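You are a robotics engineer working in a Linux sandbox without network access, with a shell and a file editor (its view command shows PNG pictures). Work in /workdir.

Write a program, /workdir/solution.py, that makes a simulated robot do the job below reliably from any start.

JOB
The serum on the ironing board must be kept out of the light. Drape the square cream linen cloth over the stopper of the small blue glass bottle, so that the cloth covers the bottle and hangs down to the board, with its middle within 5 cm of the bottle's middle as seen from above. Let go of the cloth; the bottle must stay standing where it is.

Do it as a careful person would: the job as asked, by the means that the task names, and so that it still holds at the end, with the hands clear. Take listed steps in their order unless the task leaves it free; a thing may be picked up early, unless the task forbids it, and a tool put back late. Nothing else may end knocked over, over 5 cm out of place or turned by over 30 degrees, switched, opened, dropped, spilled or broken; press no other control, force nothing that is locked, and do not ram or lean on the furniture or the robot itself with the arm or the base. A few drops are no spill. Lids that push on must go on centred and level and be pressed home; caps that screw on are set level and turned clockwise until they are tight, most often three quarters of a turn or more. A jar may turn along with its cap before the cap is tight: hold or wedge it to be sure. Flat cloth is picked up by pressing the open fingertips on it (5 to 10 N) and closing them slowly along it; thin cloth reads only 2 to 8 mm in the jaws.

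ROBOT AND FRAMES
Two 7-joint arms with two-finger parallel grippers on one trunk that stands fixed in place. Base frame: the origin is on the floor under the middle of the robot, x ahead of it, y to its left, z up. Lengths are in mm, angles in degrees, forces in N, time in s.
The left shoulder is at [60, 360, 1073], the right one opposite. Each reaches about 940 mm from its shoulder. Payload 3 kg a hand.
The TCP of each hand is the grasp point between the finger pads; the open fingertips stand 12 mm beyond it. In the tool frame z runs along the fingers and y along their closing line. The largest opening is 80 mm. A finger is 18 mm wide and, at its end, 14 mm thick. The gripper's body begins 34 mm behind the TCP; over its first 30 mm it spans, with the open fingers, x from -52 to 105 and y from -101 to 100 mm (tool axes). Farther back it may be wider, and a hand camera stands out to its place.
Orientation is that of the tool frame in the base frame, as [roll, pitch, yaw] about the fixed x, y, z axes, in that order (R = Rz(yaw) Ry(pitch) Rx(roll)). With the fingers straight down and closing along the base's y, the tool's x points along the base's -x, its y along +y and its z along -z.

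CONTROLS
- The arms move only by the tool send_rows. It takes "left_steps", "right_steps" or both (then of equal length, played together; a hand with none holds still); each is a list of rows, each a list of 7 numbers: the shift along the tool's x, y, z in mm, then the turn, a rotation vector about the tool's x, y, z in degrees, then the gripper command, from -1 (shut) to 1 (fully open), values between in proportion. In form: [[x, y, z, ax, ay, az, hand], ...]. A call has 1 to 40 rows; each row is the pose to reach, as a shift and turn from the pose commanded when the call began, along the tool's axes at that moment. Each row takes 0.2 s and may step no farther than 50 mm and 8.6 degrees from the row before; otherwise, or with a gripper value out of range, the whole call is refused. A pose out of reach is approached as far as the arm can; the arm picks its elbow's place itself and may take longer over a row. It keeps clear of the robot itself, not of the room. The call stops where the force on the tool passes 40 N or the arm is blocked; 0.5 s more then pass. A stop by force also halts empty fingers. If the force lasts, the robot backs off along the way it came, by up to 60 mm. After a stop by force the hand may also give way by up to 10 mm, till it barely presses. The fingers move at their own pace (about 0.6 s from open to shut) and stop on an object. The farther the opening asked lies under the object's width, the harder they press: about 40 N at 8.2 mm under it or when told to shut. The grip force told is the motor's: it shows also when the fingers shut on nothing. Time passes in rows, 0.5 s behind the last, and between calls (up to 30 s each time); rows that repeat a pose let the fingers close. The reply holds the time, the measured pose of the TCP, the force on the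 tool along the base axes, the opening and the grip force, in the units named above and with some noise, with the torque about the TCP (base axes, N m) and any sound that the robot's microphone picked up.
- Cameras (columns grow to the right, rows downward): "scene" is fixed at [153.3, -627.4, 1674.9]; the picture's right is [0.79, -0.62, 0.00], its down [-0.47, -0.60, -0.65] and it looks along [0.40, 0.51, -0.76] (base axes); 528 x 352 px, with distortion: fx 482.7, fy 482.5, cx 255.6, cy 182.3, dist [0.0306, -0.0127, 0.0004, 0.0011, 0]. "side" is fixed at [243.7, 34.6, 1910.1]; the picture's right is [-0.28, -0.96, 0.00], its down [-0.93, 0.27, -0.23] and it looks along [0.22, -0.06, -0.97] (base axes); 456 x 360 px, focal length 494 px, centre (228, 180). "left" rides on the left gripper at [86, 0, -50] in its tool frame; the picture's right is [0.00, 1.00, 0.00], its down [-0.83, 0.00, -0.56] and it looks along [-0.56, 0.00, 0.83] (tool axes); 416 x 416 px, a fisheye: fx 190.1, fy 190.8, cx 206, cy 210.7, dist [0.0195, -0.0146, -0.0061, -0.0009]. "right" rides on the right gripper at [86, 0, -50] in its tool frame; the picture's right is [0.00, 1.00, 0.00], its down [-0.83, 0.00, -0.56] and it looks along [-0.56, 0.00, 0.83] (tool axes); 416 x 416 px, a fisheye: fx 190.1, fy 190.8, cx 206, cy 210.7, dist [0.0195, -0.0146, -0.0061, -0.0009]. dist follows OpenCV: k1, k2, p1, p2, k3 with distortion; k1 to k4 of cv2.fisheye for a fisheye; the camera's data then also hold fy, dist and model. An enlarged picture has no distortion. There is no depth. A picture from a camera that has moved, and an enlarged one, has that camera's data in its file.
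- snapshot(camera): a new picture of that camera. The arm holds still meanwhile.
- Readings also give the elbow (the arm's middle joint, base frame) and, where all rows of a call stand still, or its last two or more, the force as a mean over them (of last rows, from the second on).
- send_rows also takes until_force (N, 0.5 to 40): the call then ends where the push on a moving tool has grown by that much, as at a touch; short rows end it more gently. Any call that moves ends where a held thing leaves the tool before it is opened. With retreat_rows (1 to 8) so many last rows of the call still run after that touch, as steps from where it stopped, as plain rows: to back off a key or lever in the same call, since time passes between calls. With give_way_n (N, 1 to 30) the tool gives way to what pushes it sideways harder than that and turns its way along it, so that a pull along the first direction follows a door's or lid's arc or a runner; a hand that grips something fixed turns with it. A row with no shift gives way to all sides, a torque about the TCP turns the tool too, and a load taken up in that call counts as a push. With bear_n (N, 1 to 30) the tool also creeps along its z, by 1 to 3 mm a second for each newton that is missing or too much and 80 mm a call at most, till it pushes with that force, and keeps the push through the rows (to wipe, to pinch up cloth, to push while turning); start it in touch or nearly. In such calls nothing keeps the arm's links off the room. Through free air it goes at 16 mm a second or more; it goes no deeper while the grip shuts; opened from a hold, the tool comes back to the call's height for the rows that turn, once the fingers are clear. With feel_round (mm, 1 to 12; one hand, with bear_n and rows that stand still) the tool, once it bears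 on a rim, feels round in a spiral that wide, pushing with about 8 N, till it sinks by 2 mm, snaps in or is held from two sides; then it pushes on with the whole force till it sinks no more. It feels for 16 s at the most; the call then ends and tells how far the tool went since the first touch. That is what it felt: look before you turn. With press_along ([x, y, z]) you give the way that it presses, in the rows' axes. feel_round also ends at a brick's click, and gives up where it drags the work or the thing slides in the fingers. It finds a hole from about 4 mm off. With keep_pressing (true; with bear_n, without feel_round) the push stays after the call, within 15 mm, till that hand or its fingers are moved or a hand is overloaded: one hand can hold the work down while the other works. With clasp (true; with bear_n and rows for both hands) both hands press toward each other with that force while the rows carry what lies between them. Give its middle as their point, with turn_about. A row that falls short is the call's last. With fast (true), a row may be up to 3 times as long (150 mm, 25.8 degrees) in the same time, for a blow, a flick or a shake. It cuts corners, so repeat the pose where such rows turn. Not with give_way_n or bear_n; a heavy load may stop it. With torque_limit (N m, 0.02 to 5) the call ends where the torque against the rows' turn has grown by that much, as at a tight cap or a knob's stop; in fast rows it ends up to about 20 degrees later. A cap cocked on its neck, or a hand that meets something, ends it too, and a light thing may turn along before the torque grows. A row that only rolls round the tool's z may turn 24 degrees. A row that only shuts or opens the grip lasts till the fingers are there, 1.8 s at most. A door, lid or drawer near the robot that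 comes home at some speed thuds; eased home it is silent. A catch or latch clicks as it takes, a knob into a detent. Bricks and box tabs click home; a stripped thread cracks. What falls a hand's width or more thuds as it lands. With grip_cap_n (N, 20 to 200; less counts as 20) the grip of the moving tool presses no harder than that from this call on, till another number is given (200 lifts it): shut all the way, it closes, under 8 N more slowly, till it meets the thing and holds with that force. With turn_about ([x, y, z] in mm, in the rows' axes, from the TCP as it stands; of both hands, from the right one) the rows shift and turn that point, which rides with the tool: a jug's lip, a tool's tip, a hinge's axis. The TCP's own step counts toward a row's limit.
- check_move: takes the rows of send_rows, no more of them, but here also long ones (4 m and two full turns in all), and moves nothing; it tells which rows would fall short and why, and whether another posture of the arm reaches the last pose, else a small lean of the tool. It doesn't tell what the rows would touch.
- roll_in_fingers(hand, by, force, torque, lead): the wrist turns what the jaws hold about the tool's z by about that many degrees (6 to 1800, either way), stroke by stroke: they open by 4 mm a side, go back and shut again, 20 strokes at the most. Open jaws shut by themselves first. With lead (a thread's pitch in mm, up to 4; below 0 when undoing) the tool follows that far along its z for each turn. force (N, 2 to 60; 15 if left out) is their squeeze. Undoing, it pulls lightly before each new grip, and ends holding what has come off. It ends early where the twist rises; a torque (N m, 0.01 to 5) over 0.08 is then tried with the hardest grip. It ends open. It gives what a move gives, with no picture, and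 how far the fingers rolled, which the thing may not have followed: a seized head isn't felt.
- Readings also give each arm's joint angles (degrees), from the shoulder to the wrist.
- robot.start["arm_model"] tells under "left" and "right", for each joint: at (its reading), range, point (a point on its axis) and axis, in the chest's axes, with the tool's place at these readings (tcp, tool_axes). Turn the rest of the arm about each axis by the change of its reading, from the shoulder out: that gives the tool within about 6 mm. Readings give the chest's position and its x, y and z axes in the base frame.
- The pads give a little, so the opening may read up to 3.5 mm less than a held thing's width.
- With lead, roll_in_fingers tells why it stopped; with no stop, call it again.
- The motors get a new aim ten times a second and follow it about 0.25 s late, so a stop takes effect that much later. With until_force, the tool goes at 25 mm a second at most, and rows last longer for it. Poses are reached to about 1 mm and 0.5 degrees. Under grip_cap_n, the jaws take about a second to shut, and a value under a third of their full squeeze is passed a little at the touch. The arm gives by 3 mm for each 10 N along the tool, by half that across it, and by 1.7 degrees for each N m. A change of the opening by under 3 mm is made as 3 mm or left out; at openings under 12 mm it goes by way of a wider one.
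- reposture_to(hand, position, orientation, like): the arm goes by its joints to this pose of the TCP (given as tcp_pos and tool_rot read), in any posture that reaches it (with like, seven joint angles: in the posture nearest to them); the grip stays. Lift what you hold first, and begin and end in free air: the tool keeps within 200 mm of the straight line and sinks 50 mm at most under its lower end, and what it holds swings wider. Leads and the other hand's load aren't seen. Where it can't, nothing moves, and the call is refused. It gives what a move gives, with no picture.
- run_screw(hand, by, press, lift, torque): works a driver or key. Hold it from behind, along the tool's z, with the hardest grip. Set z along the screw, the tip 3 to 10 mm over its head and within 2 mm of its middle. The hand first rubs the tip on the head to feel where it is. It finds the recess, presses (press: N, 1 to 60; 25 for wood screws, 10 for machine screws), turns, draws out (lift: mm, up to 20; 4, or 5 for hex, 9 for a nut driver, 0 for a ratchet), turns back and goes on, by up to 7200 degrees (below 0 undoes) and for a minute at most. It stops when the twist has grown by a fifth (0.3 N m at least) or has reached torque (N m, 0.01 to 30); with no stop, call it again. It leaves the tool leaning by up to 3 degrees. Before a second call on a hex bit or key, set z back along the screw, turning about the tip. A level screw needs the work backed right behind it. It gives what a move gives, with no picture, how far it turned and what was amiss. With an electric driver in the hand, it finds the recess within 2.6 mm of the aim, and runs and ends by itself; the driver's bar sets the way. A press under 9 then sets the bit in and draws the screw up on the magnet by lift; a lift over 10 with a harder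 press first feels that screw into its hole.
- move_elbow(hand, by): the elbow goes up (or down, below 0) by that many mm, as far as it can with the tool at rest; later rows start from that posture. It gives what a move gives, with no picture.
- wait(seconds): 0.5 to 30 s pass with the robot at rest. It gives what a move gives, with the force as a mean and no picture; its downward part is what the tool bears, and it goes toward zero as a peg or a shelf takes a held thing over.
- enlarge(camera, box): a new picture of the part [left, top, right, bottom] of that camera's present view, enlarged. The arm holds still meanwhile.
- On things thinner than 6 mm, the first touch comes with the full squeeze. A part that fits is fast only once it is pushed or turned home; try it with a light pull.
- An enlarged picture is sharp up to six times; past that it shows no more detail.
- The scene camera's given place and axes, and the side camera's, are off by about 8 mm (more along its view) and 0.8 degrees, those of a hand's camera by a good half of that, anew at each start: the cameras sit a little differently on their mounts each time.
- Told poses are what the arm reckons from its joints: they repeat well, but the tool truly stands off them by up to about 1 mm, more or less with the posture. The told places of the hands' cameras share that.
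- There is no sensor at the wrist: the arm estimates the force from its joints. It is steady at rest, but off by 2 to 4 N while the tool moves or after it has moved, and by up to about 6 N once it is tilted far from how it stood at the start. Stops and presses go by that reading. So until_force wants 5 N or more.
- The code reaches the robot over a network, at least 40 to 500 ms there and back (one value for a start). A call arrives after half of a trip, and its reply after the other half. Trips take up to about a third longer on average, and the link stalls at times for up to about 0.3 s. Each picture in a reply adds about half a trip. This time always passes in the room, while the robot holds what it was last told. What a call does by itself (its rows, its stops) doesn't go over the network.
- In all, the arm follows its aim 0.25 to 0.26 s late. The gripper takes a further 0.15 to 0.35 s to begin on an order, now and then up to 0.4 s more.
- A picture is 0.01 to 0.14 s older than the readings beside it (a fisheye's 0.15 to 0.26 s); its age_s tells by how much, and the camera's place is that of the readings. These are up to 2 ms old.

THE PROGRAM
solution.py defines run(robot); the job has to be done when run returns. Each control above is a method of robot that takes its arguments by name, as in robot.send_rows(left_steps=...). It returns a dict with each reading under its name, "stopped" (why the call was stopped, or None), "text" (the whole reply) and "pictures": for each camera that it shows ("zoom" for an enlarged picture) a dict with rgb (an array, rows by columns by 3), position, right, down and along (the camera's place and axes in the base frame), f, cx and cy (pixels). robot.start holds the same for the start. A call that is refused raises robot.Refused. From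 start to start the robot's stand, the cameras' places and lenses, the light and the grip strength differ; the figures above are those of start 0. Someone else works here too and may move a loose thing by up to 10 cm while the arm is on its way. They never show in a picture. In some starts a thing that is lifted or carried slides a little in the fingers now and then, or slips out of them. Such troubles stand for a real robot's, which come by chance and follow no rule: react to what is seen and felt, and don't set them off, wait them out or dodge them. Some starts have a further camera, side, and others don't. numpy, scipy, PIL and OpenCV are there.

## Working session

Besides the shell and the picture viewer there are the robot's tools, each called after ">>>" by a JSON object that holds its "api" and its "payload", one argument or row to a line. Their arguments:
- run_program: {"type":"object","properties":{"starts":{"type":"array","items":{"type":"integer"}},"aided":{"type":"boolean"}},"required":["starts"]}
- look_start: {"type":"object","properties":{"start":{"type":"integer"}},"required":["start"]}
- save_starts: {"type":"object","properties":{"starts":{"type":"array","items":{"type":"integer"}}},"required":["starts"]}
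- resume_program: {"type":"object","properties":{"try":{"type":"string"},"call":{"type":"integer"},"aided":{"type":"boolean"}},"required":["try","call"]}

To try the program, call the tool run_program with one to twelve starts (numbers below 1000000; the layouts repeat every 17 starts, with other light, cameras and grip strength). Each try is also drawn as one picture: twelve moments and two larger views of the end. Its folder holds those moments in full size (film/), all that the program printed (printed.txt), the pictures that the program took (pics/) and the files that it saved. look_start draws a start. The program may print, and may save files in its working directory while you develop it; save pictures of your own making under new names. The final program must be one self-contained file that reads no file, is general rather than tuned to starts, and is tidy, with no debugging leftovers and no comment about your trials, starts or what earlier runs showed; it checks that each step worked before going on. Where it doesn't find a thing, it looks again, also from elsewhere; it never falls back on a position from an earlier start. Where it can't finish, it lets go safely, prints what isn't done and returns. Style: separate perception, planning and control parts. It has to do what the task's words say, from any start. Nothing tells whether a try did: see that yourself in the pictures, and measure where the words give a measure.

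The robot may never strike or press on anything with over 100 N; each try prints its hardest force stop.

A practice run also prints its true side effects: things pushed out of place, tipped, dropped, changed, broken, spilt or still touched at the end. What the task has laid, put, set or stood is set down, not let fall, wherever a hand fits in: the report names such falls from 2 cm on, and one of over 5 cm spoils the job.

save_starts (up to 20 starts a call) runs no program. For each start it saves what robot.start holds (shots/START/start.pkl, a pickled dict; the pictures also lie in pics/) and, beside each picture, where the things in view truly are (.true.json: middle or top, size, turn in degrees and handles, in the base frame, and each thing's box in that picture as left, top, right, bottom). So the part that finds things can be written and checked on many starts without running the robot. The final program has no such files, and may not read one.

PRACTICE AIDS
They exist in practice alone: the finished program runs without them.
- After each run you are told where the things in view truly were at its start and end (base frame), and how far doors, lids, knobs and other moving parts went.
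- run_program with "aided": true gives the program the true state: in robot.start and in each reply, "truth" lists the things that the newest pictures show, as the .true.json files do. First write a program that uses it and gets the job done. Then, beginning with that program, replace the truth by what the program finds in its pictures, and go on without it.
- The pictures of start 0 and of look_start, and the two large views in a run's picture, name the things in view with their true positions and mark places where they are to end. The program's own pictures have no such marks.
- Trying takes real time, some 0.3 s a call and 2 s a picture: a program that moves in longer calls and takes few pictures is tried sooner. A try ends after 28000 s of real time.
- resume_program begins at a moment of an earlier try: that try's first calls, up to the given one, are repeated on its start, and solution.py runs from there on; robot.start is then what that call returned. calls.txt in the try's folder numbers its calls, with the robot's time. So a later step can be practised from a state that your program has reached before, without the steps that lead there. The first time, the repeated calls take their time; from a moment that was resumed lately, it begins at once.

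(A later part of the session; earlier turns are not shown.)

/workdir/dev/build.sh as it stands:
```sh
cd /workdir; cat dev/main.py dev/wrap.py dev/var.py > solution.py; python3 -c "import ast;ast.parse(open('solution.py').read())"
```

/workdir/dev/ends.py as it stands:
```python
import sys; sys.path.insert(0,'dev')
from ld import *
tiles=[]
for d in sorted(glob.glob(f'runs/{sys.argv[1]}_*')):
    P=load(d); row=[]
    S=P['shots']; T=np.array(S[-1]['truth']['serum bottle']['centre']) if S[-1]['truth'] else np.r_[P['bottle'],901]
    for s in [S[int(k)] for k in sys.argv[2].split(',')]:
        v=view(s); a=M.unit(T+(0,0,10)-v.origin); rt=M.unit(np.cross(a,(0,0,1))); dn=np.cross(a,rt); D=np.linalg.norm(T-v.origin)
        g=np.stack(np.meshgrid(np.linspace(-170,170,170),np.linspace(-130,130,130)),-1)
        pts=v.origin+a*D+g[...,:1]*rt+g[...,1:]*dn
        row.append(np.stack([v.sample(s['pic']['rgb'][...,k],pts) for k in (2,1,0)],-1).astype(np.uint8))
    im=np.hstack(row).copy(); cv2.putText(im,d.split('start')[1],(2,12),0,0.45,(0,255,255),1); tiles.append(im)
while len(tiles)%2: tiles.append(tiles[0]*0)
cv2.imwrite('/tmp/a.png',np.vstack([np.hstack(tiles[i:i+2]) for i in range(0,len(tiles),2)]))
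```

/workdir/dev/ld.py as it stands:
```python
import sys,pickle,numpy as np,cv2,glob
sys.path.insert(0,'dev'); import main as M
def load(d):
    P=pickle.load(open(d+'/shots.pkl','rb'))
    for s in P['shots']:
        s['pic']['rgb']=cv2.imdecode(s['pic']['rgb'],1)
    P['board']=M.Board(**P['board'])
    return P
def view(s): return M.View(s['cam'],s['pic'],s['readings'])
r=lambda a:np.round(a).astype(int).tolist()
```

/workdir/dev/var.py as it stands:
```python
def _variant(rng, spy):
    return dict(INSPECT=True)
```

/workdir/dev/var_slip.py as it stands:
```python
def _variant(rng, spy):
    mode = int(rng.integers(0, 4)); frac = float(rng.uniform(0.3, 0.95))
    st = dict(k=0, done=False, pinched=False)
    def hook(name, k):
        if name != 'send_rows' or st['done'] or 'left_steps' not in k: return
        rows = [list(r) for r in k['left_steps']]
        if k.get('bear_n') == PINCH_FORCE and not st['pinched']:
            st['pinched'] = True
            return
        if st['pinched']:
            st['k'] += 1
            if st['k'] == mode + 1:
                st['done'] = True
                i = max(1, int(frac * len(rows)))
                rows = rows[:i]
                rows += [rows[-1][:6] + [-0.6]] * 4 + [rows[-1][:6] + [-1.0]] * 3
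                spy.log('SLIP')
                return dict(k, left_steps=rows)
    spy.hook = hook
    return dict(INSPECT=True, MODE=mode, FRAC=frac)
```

>>> {"api": "run_program", "payload": {
  "starts": [240,245,247,248,249,251,222,178,252,253,254,255],
  "aided": true
}}

```text
start 240: the program ran to its end; ended at 61 s after 47 calls; force stops 0; side effects: none; picture: runs/027_start240/film.png
truly, at the start (base frame, mm): linen guest cloth middle [580.0, -137.0, 880.0], its own corners [[720.0, -277.0, 880.0], [720.0, 3.0, 880.0], [440.0, 3.0, 880.0], [440.0, -277.0, 880.0]], 100% lying open; ironing board top top [580.0, -137.0, 879.0], turned -90.0 degrees; serum cap middle [540.0, 100.0, 938.0], turned 90.0 degrees; serum bottle middle [540.0, 100.0, 901.0], turned 90.0 degrees; iron heat dial middle [565.0, 309.0, 939.0], turned to 0.0 degrees (shut 0.0, open 270.0); iron middle [580.0, 309.0, 936.0], turned -180.0 degrees; deodorant cap middle [610.0, -430.0, 969.0], turned 90.0 degrees; ironing board middle [580.0, -249.0, 439.0], turned -90.0 degrees; deodorant stick middle [610.0, -430.0, 919.0], turned 90.0 degrees
truly, at the end (base frame, mm): linen guest cloth middle [541.0, 103.0, 904.0], its own corners [[677.0, 0.0, 880.0], [562.0, 199.0, 880.0], [434.0, 178.0, 880.0], [470.0, -33.0, 880.0]], 59% lying open; ironing board top top [580.0, -137.0, 879.0], turned -90.0 degrees; serum cap middle [540.0, 100.0, 938.0], turned 90.0 degrees; iron heat dial middle [565.0, 309.0, 939.0], turned to 0.0 degrees (shut 0.0, open 270.0); serum bottle middle [540.0, 100.0, 901.0], turned 90.0 degrees; iron middle [580.0, 309.0, 936.0], turned -180.0 degrees; ironing board middle [580.0, -249.0, 439.0], turned -90.0 degrees; deodorant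 cap middle [610.0, -430.0, 969.0], turned 90.0 degrees; deodorant stick middle [610.0, -430.0, 919.0], turned 90.0 degrees
truly, parts that move: iron heat dial turns from 0 (shut) to 270 (open) degrees: 0 at the start, 0 to 0 on the way, 0 at the end

start 245: the program ran to its end; ended at 63 s after 47 calls; force stops 0; side effects: none; picture: runs/027_start245/film.png
truly, at the start (base frame, mm): linen guest cloth middle [530.0, -137.0, 880.0], its own corners [[670.0, -277.0, 880.0], [670.0, 3.0, 880.0], [390.0, 3.0, 880.0], [390.0, -277.0, 880.0]], 100% lying open; ironing board top top [530.0, -137.0, 879.0], turned -90.0 degrees; serum cap middle [490.0, 100.0, 938.0], turned 90.0 degrees; serum bottle middle [490.0, 100.0, 901.0], turned 90.0 degrees; iron heat dial middle [515.0, 309.0, 939.0], turned to 0.0 degrees (shut 0.0, open 270.0); deodorant cap middle [560.0, -430.0, 969.0], turned 90.0 degrees; iron middle [530.0, 309.0, 936.0], turned -180.0 degrees; deodorant stick middle [560.0, -430.0, 919.0], turned 90.0 degrees; ironing board middle [530.0, -249.0, 439.0], turned -90.0 degrees
truly, at the end (base frame, mm): linen guest cloth middle [481.0, 100.0, 904.0], its own corners [[591.0, -8.0, 880.0], [530.0, 251.0, 868.0], [370.0, 116.0, 880.0], [400.0, -33.0, 880.0]], 57% lying open; ironing board top top [530.0, -137.0, 879.0], turned -90.0 degrees; serum cap middle [490.0, 100.0, 938.0], turned 90.0 degrees; iron heat dial middle [515.0, 309.0, 939.0], turned to 0.0 degrees (shut 0.0, open 270.0); serum bottle middle [490.0, 100.0, 901.0], turned 90.0 degrees; iron middle [530.0, 309.0, 936.0], turned -180.0 degrees; ironing board middle [530.0, -249.0, 439.0], turned -90.0 degrees; deodorant cap middle [560.0, -430.0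, 969.0], turned 90.0 degrees; deodorant stick middle [560.0, -430.0, 919.0], turned 90.0 degrees
truly, parts that move: iron heat dial turns from 0 (shut) to 270 (open) degrees: 0 at the start, 0 to 0 on the way, 0 at the end

start 247: the program ran to its end; ended at 78 s after 47 calls; force stops 0; side effects: none; picture: runs/027_start247/film.png
truly, at the start (base frame, mm): linen guest cloth middle [530.0, -88.0, 880.0], its own corners [[670.0, -227.0, 880.0], [670.0, 52.0, 880.0], [390.0, 53.0, 880.0], [390.0, -227.0, 880.0]], 100% lying open; ironing board top top [530.0, -87.0, 879.0], turned -90.0 degrees; iron heat dial middle [515.0, 359.0, 939.0], turned to 0.0 degrees (shut 0.0, open 270.0); serum cap middle [490.0, 150.0, 938.0], turned 90.0 degrees; deodorant cap middle [560.0, -380.0, 969.0], turned 90.0 degrees; iron middle [530.0, 359.0, 936.0], turned -180.0 degrees; serum bottle middle [490.0, 150.0, 901.0], turned 90.0 degrees; deodorant stick middle [560.0, -380.0, 919.0], turned 90.0 degrees; ironing board middle [530.0, -200.0, 439.0], turned -90.0 degrees; iron plug middle [938.0, 359.0, 920.0], turned -90.0 degrees
truly, at the end (base frame, mm): linen guest cloth middle [489.0, 148.0, 906.0], its own corners [[595.0, 35.0, 880.0], [515.0, 224.0, 880.0], [369.0, 171.0, 880.0], [422.0, 6.0, 880.0]], 56% lying open; ironing board top top [530.0, -87.0, 879.0], turned -90.0 degrees; serum cap middle [490.0, 150.0, 938.0], turned 90.0 degrees; serum bottle middle [490.0, 150.0, 901.0], turned 90.0 degrees; iron heat dial middle [515.0, 359.0, 939.0], turned to 0.0 degrees (shut 0.0, open 270.0); iron middle [530.0, 359.0, 936.0], turned -180.0 degrees; ironing board middle [530.0, -200.0, 439.0], turned -90.0 degrees; deodorant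 cap middle [560.0, -380.0, 969.0], turned 90.0 degrees; deodorant stick middle [560.0, -380.0, 919.0], turned 90.0 degrees
truly, parts that move: iron heat dial turns from 0 (shut) to 270 (open) degrees: 0 at the start, 0 to 0 on the way, 0 at the end

start 248: the program ran to its end; ended at 60 s after 47 calls; force stops 0; side effects: none; picture: runs/027_start248/film.png
truly, at the start (base frame, mm): linen guest cloth middle [530.0, -137.0, 880.0], its own corners [[670.0, -277.0, 880.0], [670.0, 3.0, 880.0], [390.0, 3.0, 880.0], [390.0, -277.0, 880.0]], 100% lying open; ironing board top top [530.0, -137.0, 879.0], turned -90.0 degrees; serum cap middle [490.0, 100.0, 938.0], turned 90.0 degrees; serum bottle middle [490.0, 100.0, 901.0], turned 90.0 degrees; iron heat dial middle [515.0, 309.0, 939.0], turned to 0.0 degrees (shut 0.0, open 270.0); deodorant cap middle [560.0, -430.0, 969.0], turned 90.0 degrees; iron middle [530.0, 309.0, 936.0], turned -180.0 degrees; deodorant stick middle [560.0, -430.0, 919.0], turned 90.0 degrees; ironing board middle [530.0, -249.0, 439.0], turned -90.0 degrees
truly, at the end (base frame, mm): linen guest cloth middle [484.0, 99.0, 904.0], its own corners [[602.0, -4.0, 880.0], [563.0, 175.0, 880.0], [427.0, 218.0, 881.0], [400.0, -28.0, 880.0]], 55% lying open; ironing board top top [530.0, -137.0, 879.0], turned -90.0 degrees; serum cap middle [490.0, 100.0, 938.0], turned 90.0 degrees; serum bottle middle [490.0, 100.0, 901.0], turned 90.0 degrees; iron heat dial middle [515.0, 309.0, 939.0], turned to 0.0 degrees (shut 0.0, open 270.0); iron middle [530.0, 309.0, 936.0], turned -180.0 degrees; ironing board middle [530.0, -249.0, 439.0], turned -90.0 degrees; deodorant cap middle [560.0, -430.0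, 969.0], turned 90.0 degrees; deodorant stick middle [560.0, -430.0, 919.0], turned 90.0 degrees
truly, parts that move: iron heat dial turns from 0 (shut) to 270 (open) degrees: 0 at the start, 0 to 0 on the way, 0 at the end

start 249: the program ran to its end; ended at 63 s after 47 calls; force stops 0; side effects: none; picture: runs/027_start249/film.png
truly, at the start (base frame, mm): linen guest cloth middle [580.0, -138.0, 880.0], its own corners [[720.0, -277.0, 880.0], [720.0, 2.0, 880.0], [440.0, 3.0, 880.0], [440.0, -277.0, 880.0]], 100% lying open; ironing board top top [580.0, -137.0, 879.0], turned -90.0 degrees; iron heat dial middle [565.0, 309.0, 939.0], turned to 0.0 degrees (shut 0.0, open 270.0); serum cap middle [540.0, 100.0, 938.0], turned 90.0 degrees; iron middle [580.0, 309.0, 936.0], turned -180.0 degrees; serum bottle middle [540.0, 100.0, 901.0], turned 90.0 degrees; deodorant cap middle [610.0, -430.0, 969.0], turned 90.0 degrees; deodorant stick middle [610.0, -430.0, 919.0], turned 90.0 degrees; ironing board middle [580.0, -250.0, 439.0], turned -90.0 degrees
truly, at the end (base frame, mm): linen guest cloth middle [537.0, 106.0, 906.0], its own corners [[676.0, 8.0, 880.0], [527.0, 197.0, 880.0], [438.0, 229.0, 880.0], [473.0, -35.0, 880.0]], 61% lying open; ironing board top top [580.0, -137.0, 879.0], turned -90.0 degrees; serum cap middle [540.0, 100.0, 938.0], turned 90.0 degrees; iron heat dial middle [565.0, 309.0, 939.0], turned to 0.0 degrees (shut 0.0, open 270.0); serum bottle middle [540.0, 100.0, 901.0], turned 90.0 degrees; iron middle [580.0, 309.0, 936.0], turned -180.0 degrees; ironing board middle [580.0, -250.0, 439.0], turned -90.0 degrees; deodorant cap middle [610.0, -430.0, 969.0], turned 90.0 degrees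; deodorant stick middle [610.0, -430.0, 919.0], turned 90.0 degrees
truly, parts that move: iron heat dial turns from 0 (shut) to 270 (open) degrees: 0 at the start, 0 to 0 on the way, 0 at the end

start 251: the program ran to its end; ended at 62 s after 47 calls; force stops 0; side effects: none; picture: runs/027_start251/film.png
truly, at the start (base frame, mm): linen guest cloth middle [530.0, -138.0, 880.0], its own corners [[670.0, -277.0, 880.0], [670.0, 2.0, 880.0], [390.0, 3.0, 880.0], [390.0, -277.0, 880.0]], 100% lying open; ironing board top top [530.0, -137.0, 879.0], turned -90.0 degrees; iron heat dial middle [515.0, 309.0, 939.0], turned to 0.0 degrees (shut 0.0, open 270.0); serum cap middle [490.0, 100.0, 938.0], turned 90.0 degrees; iron middle [530.0, 309.0, 936.0], turned -180.0 degrees; serum bottle middle [490.0, 100.0, 901.0], turned 90.0 degrees; deodorant cap middle [560.0, -430.0, 969.0], turned 90.0 degrees; deodorant stick middle [560.0, -430.0, 919.0], turned 90.0 degrees; ironing board middle [530.0, -250.0, 439.0], turned -90.0 degrees
truly, at the end (base frame, mm): linen guest cloth middle [480.0, 105.0, 905.0], its own corners [[610.0, -3.0, 880.0], [496.0, 203.0, 880.0], [414.0, 192.0, 880.0], [395.0, -37.0, 880.0]], 63% lying open; ironing board top top [530.0, -137.0, 879.0], turned -90.0 degrees; serum cap middle [490.0, 100.0, 938.0], turned 90.0 degrees; serum bottle middle [490.0, 100.0, 901.0], turned 90.0 degrees; iron heat dial middle [515.0, 309.0, 939.0], turned to 0.0 degrees (shut 0.0, open 270.0); iron middle [530.0, 309.0, 936.0], turned -180.0 degrees; ironing board middle [530.0, -250.0, 439.0], turned -90.0 degrees; deodorant cap middle [560.0, -430.0, 969.0], turned 90.0 degrees; deodorant stick middle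 [560.0, -430.0, 919.0], turned 90.0 degrees
truly, parts that move: iron heat dial turns from 0 (shut) to 270 (open) degrees: 0 at the start, 0 to 0 on the way, 0 at the end

start 222: the program ran to its end; ended at 61 s after 47 calls; force stops 0; side effects: none; picture: runs/027_start222/film.png
truly, at the start (base frame, mm): linen guest cloth middle [530.0, -137.0, 880.0], its own corners [[670.0, -277.0, 880.0], [670.0, 3.0, 880.0], [390.0, 3.0, 880.0], [390.0, -277.0, 880.0]], 100% lying open; ironing board top top [530.0, -137.0, 879.0], turned -90.0 degrees; iron heat dial middle [515.0, 309.0, 939.0], turned to 0.0 degrees (shut 0.0, open 270.0); iron middle [530.0, 309.0, 936.0], turned -180.0 degrees; deodorant cap middle [560.0, -430.0, 969.0], turned 90.0 degrees; serum cap middle [490.0, 100.0, 938.0], turned 90.0 degrees; serum bottle middle [490.0, 100.0, 901.0], turned 90.0 degrees; deodorant stick middle [560.0, -430.0, 919.0], turned 90.0 degrees; ironing board middle [530.0, -249.0, 439.0], turned -90.0 degrees; iron plug middle [937.0, 309.0, 920.0], turned -90.0 degrees; blouse on a hanger middle [560.0, -116.0, 1545.0], turned 91.0 degrees; t-shirt on a hanger middle [623.0, -107.0, 1496.0], turned 89.0 degrees
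truly, at the end (base frame, mm): linen guest cloth middle [492.0, 107.0, 905.0], its own corners [[620.0, -1.0, 880.0], [523.0, 249.0, 881.0], [425.0, 196.0, 880.0], [411.0, -36.0, 880.0]], 62% lying open; ironing board top top [530.0, -137.0, 879.0], turned -90.0 degrees; serum cap middle [490.0, 100.0, 938.0], turned 90.0 degrees; iron heat dial middle [515.0, 309.0, 939.0], turned to 0.0 degrees (shut 0.0, open 270.0); serum bottle middle [490.0, 100.0, 901.0], turned 90.0 degrees; iron middle [530.0, 309.0, 936.0], turned -180.0 degrees; ironing board middle [530.0, -249.0, 439.0], turned -90.0 degrees; deodorant cap middle [560.0, -430.0, 969.0], turned 90.0 degrees; deodorant stick middle [560.0, -430.0, 919.0], turned 90.0 degrees
truly, parts that move: iron heat dial turns from 0 (shut) to 270 (open) degrees: 0 at the start, 0 to 0 on the way, 0 at the end

start 178: the program ran to its end; ended at 69 s after 47 calls; force stops 0; side effects: none; picture: runs/027_start178/film.png
truly, at the start (base frame, mm): linen guest cloth middle [580.0, -138.0, 880.0], its own corners [[720.0, -277.0, 880.0], [720.0, 2.0, 880.0], [440.0, 3.0, 880.0], [440.0, -277.0, 880.0]], 100% lying open; ironing board top top [580.0, -137.0, 879.0], turned -90.0 degrees; iron heat dial middle [565.0, 309.0, 939.0], turned to 0.0 degrees (shut 0.0, open 270.0); serum cap middle [540.0, 100.0, 938.0], turned 90.0 degrees; serum bottle middle [540.0, 100.0, 901.0], turned 90.0 degrees; iron middle [580.0, 309.0, 936.0], turned -180.0 degrees; deodorant cap middle [610.0, -430.0, 969.0], turned 90.0 degrees; ironing board middle [580.0, -250.0, 439.0], turned -90.0 degrees; deodorant stick middle [610.0, -430.0, 919.0], turned 90.0 degrees; iron plug middle [988.0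, 309.0, 920.0], turned -90.0 degrees
truly, at the end (base frame, mm): linen guest cloth middle [535.0, 97.0, 906.0], its own corners [[661.0, -5.0, 881.0], [611.0, 156.0, 881.0], [433.0, 167.0, 884.0], [470.0, -39.0, 880.0]], 56% lying open; ironing board top top [580.0, -137.0, 879.0], turned -90.0 degrees; serum cap middle [540.0, 100.0, 938.0], turned 90.0 degrees; serum bottle middle [540.0, 100.0, 901.0], turned 90.0 degrees; iron heat dial middle [565.0, 309.0, 939.0], turned to 0.0 degrees (shut 0.0, open 270.0); iron middle [580.0, 309.0, 936.0], turned -180.0 degrees; ironing board middle [580.0, -250.0, 439.0], turned -90.0 degrees; deodorant cap middle [610.0, -430.0, 969.0], turned 90.0 degrees; deodorant stick middle [610.0, -430.0, 919.0], turned 90.0 degrees
truly, parts that move: iron heat dial turns from 0 (shut) to 270 (open) degrees: 0 at the start, 0 to 0 on the way, 0 at the end

start 252: the program ran to its end; ended at 60 s after 47 calls; force stops 0; side effects: none; picture: runs/027_start252/film.png
truly, at the start (base frame, mm): linen guest cloth middle [580.0, -137.0, 880.0], its own corners [[720.0, -277.0, 880.0], [720.0, 3.0, 880.0], [440.0, 3.0, 880.0], [440.0, -277.0, 880.0]], 100% lying open; ironing board top top [580.0, -137.0, 879.0], turned -90.0 degrees; serum cap middle [540.0, 100.0, 938.0], turned 90.0 degrees; iron heat dial middle [565.0, 309.0, 939.0], turned to 0.0 degrees (shut 0.0, open 270.0); serum bottle middle [540.0, 100.0, 901.0], turned 90.0 degrees; iron middle [580.0, 309.0, 936.0], turned -180.0 degrees; deodorant cap middle [610.0, -430.0, 969.0], turned 90.0 degrees; deodorant stick middle [610.0, -430.0, 919.0], turned 90.0 degrees; ironing board middle [580.0, -249.0, 439.0], turned -90.0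 degrees
truly, at the end (base frame, mm): linen guest cloth middle [542.0, 108.0, 905.0], its own corners [[673.0, 4.0, 880.0], [537.0, 206.0, 880.0], [448.0, 107.0, 887.0], [463.0, -28.0, 880.0]], 55% lying open; ironing board top top [580.0, -137.0, 879.0], turned -90.0 degrees; iron heat dial middle [565.0, 309.0, 939.0], turned to 0.0 degrees (shut 0.0, open 270.0); serum cap middle [540.0, 100.0, 938.0], turned 90.0 degrees; serum bottle middle [540.0, 100.0, 901.0], turned 90.0 degrees; iron middle [580.0, 309.0, 936.0], turned -180.0 degrees; ironing board middle [580.0, -249.0, 439.0], turned -90.0 degrees; deodorant cap middle [610.0, -430.0, 969.0], turned 90.0 degrees; deodorant stick middle [610.0, -430.0, 919.0], turned 90.0 degrees
truly, parts that move: iron heat dial turns from 0 (shut) to 270 (open) degrees: 0 at the start, 0 to 0 on the way, 0 at the end

start 253: the program ran to its end; ended at 67 s after 47 calls; force stops 0; side effects: none; picture: runs/027_start253/film.png
truly, at the start (base frame, mm): linen guest cloth middle [530.0, -137.0, 880.0], its own corners [[670.0, -277.0, 880.0], [670.0, 3.0, 880.0], [390.0, 3.0, 880.0], [390.0, -277.0, 880.0]], 100% lying open; ironing board top top [530.0, -137.0, 879.0], turned -90.0 degrees; serum cap middle [490.0, 100.0, 938.0], turned 90.0 degrees; serum bottle middle [490.0, 100.0, 901.0], turned 90.0 degrees; iron heat dial middle [515.0, 309.0, 939.0], turned to 0.0 degrees (shut 0.0, open 270.0); deodorant cap middle [560.0, -430.0, 969.0], turned 90.0 degrees; ironing board middle [530.0, -249.0, 439.0], turned -90.0 degrees; deodorant stick middle [560.0, -430.0, 919.0], turned 90.0 degrees; iron middle [530.0, 309.0, 936.0], turned -180.0 degrees
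truly, at the end (base frame, mm): linen guest cloth middle [491.0, 109.0, 907.0], its own corners [[611.0, -4.0, 880.0], [510.0, 233.0, 884.0], [432.0, 214.0, 880.0], [411.0, -32.0, 880.0]], 62% lying open; ironing board top top [530.0, -137.0, 879.0], turned -90.0 degrees; serum cap middle [490.0, 100.0, 938.0], turned 90.0 degrees; iron heat dial middle [515.0, 309.0, 939.0], turned to 0.0 degrees (shut 0.0, open 270.0); serum bottle middle [490.0, 100.0, 901.0], turned 90.0 degrees; iron middle [530.0, 309.0, 936.0], turned -180.0 degrees; ironing board middle [530.0, -249.0, 439.0], turned -90.0 degrees; deodorant cap middle [560.0, -430.0, 969.0], turned 90.0 degrees; deodorant stick middle [560.0, -430.0, 919.0], turned 90.0 degrees
truly, parts that move: iron heat dial turns from 0 (shut) to 270 (open) degrees: 0 at the start, 0 to 0 on the way, 0 at the end

start 254: the program ran to its end; ended at 70 s after 47 calls; force stops 0; side effects: none; picture: runs/027_start254/film.png
truly, at the start (base frame, mm): linen guest cloth middle [580.0, -137.0, 880.0], its own corners [[720.0, -277.0, 880.0], [720.0, 3.0, 880.0], [440.0, 3.0, 880.0], [440.0, -277.0, 880.0]], 100% lying open; ironing board top top [580.0, -137.0, 879.0], turned -90.0 degrees; iron heat dial middle [565.0, 309.0, 939.0], turned to 0.0 degrees (shut 0.0, open 270.0); serum cap middle [540.0, 100.0, 938.0], turned 90.0 degrees; serum bottle middle [540.0, 100.0, 901.0], turned 90.0 degrees; iron middle [580.0, 309.0, 936.0], turned -180.0 degrees; deodorant cap middle [610.0, -430.0, 969.0], turned 90.0 degrees; deodorant stick middle [610.0, -430.0, 919.0], turned 90.0 degrees; ironing board middle [580.0, -249.0, 439.0], turned -90.0 degrees; iron plug middle [987.0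, 309.0, 920.0], turned -90.0 degrees
truly, at the end (base frame, mm): linen guest cloth middle [544.0, 104.0, 904.0], its own corners [[679.0, -4.0, 880.0], [559.0, 220.0, 883.0], [479.0, 191.0, 880.0], [458.0, -30.0, 880.0]], 59% lying open; ironing board top top [580.0, -137.0, 879.0], turned -90.0 degrees; serum cap middle [540.0, 100.0, 938.0], turned 90.0 degrees; iron heat dial middle [565.0, 309.0, 939.0], turned to 0.0 degrees (shut 0.0, open 270.0); serum bottle middle [540.0, 100.0, 901.0], turned 90.0 degrees; iron middle [580.0, 309.0, 936.0], turned -180.0 degrees; ironing board middle [580.0, -249.0, 439.0], turned -90.0 degrees; deodorant cap middle [610.0, -430.0, 969.0], turned 90.0 degrees; deodorant stick middle [610.0, -430.0, 919.0], turned 90.0 degrees
truly, parts that move: iron heat dial turns from 0 (shut) to 270 (open) degrees: 0 at the start, 0 to 0 on the way, 0 at the end

start 255: the program ran to its end; ended at 73 s after 48 calls; force stops 0; side effects: none; picture: runs/027_start255/film.png
truly, at the start (base frame, mm): linen guest cloth middle [530.0, -88.0, 880.0], its own corners [[670.0, -227.0, 880.0], [670.0, 52.0, 880.0], [390.0, 53.0, 880.0], [390.0, -227.0, 880.0]], 100% lying open; ironing board top top [530.0, -87.0, 879.0], turned -90.0 degrees; iron heat dial middle [515.0, 359.0, 939.0], turned to 0.0 degrees (shut 0.0, open 270.0); serum cap middle [490.0, 150.0, 938.0], turned 90.0 degrees; iron middle [530.0, 359.0, 936.0], turned -180.0 degrees; serum bottle middle [490.0, 150.0, 901.0], turned 90.0 degrees; deodorant cap middle [560.0, -380.0, 969.0], turned 90.0 degrees; ironing board middle [530.0, -200.0, 439.0], turned -90.0 degrees; deodorant stick middle [560.0, -380.0, 919.0], turned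 90.0 degrees
truly, at the end (base frame, mm): linen guest cloth middle [487.0, 151.0, 904.0], its own corners [[609.0, 42.0, 880.0], [549.0, 219.0, 880.0], [401.0, 265.0, 882.0], [419.0, 15.0, 880.0]], 58% lying open; ironing board top top [530.0, -87.0, 879.0], turned -90.0 degrees; serum cap middle [490.0, 150.0, 938.0], turned 90.0 degrees; iron heat dial middle [515.0, 359.0, 939.0], turned to 0.0 degrees (shut 0.0, open 270.0); serum bottle middle [490.0, 150.0, 901.0], turned 90.0 degrees; iron middle [530.0, 359.0, 936.0], turned -180.0 degrees; ironing board middle [530.0, -200.0, 439.0], turned -90.0 degrees; deodorant cap middle [560.0, -380.0, 969.0], turned 90.0 degrees; deodorant stick middle [560.0, -380.0, 919.0], turned 90.0 degrees
truly, parts that move: iron heat dial turns from 0 (shut) to 270 (open) degrees: 0 at the start, 0 to 0 on the way, 0 at the end
```

```bash
cd /workdir && python3 dev/res.py 027 | tr -d '\n' | sed 's/\([0-9]\{3\} \[\]\)/\n\1/g' | cut -c1-260; python3 dev/ends.py 027 -4,-3,-2,-1; cp dev/var.py dev/var_plain.py; cp dev/var_slip.py dev/var.py; bash dev/build.sh
```

```text
178 []   #18 R z1 a1.00  open {'o': 64,'length': 277} h[34,-144] d(-144 s149) d(-55 s143) d(-12 s138) be[-2,-3] laid z65 CHK pk58.0 s[] m[-14,-5] TRUE[-5,-3] top75 op0.56 w194 tr[26,-122] <Done t64> blue[0,0]
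222 []   #18 R z1 a1.00  open {'o': 64,'length': 277} h[34,-141] d(-145 s142) d(-61 s140) d(-15 s137) be[-1,0] laid z66 CHK pk66.0 s[] m[2,11] TRUE[2,7] top75 op0.62 w211 tr[26,-118] <Done t57> blue[0,0]
240 []   #18 R z1 a1.00  open {'o': 64,'length': 279} h[37,-139] d(-146 s148) d(-57 s148) d(-6 s151) be[0,3] laid z65 CHK pk70.0 s[] m[-3,5] TRUE[1,3] top75 op0.59 w209 tr[34,-116] <Done t56> blue[0,0]
245 []   #18 R z2 a1.00  open {'o': 64,'length': 281} h[36,-144] d(-146 s153) d(-51 s149) d(-6 s150) be[-1,-2] laid z64 CHK pk74.0 s[] m[-6,-2] TRUE[-9,0] top75 op0.57 w192 tr[6,-120] <Done t58> blue[0,0]
247 []   #18 R z1 a1.00  open {'o': 64,'length': 269} h[36,-146] d(-146 s123) d(-82 s129) d(-25 s130) be[-2,-5] laid z65 CHK pk74.0 s[] m[1,-4] TRUE[-1,-2] top78 op0.56 w175 tr[18,-130] <Done t72> blue[0,0]
248 []   #18 R z1 a1.00  open {'o': 64,'length': 281} h[31,-144] d(-144 s157) d(-47 s155) d(0 s155) be[-6,-3] laid z65 CHK pk64.0 s[] m[-11,-3] TRUE[-6,-1] top75 op0.55 w203 tr[11,-116] <Done t55> blue[0,0]
249 []   #18 R z2 a1.00  open {'o': 64,'length': 276} h[37,-144] d(-148 s145) d(-59 s148) d(-6 s146) be[-1,0] laid z65 CHK pk70.0 s[] m[-12,9] TRUE[-3,6] top77 op0.61 w207 tr[34,-114] <Done t58> blue[0,0]
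251 []   #18 R z1 a1.00  open {'o': 64,'length': 278} h[27,-142] d(-145 s131) d(-73 s141) d(-13 s141) be[-11,0] laid z65 CHK pk76.0 s[] m[-11,5] TRUE[-10,5] top75 op0.63 w217 tr[12,-120] <Done t57> blue[0,0]
252 []   #18 R z1 a1.00  open {'o': 64,'length': 289} h[38,-129] d(-145 s149) d(-55 s146) d(-8 s145) be[0,11] laid z64 CHK pk70.0 s[] m[7,5] TRUE[2,8] top75 op0.55 w212 tr[28,-112] <Done t55> blue[0,0]
253 []   #18 R z1 a0.99  open {'o': 64,'length': 272} h[34,-142] d(-148 s146) d(-57 s144) d(-10 s145) be[-3,1] laid z66 CHK pk74.0 s[] m[-1,10] TRUE[1,9] top77 op0.62 w201 tr[21,-118] <Done t62> blue[0,0]
254 []   #18 R z1 a1.00  open {'o': 64,'length': 274} h[34,-139] d(-144 s130) d(-74 s132) d(-21 s134) be[-2,1] laid z65 CHK pk62.0 s[] m[4,8] TRUE[4,4] top76 op0.59 w222 tr[28,-117] <Done t65> blue[0,0]
255 []   #19 R z1 a1.00  open {'o': 64,'length': 275} h[48,-143] d(-148 s147) d(-56 s148) d(-7 s147) be[8,-1] laid z65 CHK pk76.0 s[] m[-9,5] TRUE[-3,1] top77 op0.58 w191 tr[24,-122] <Done t68> blue[0,0]
```

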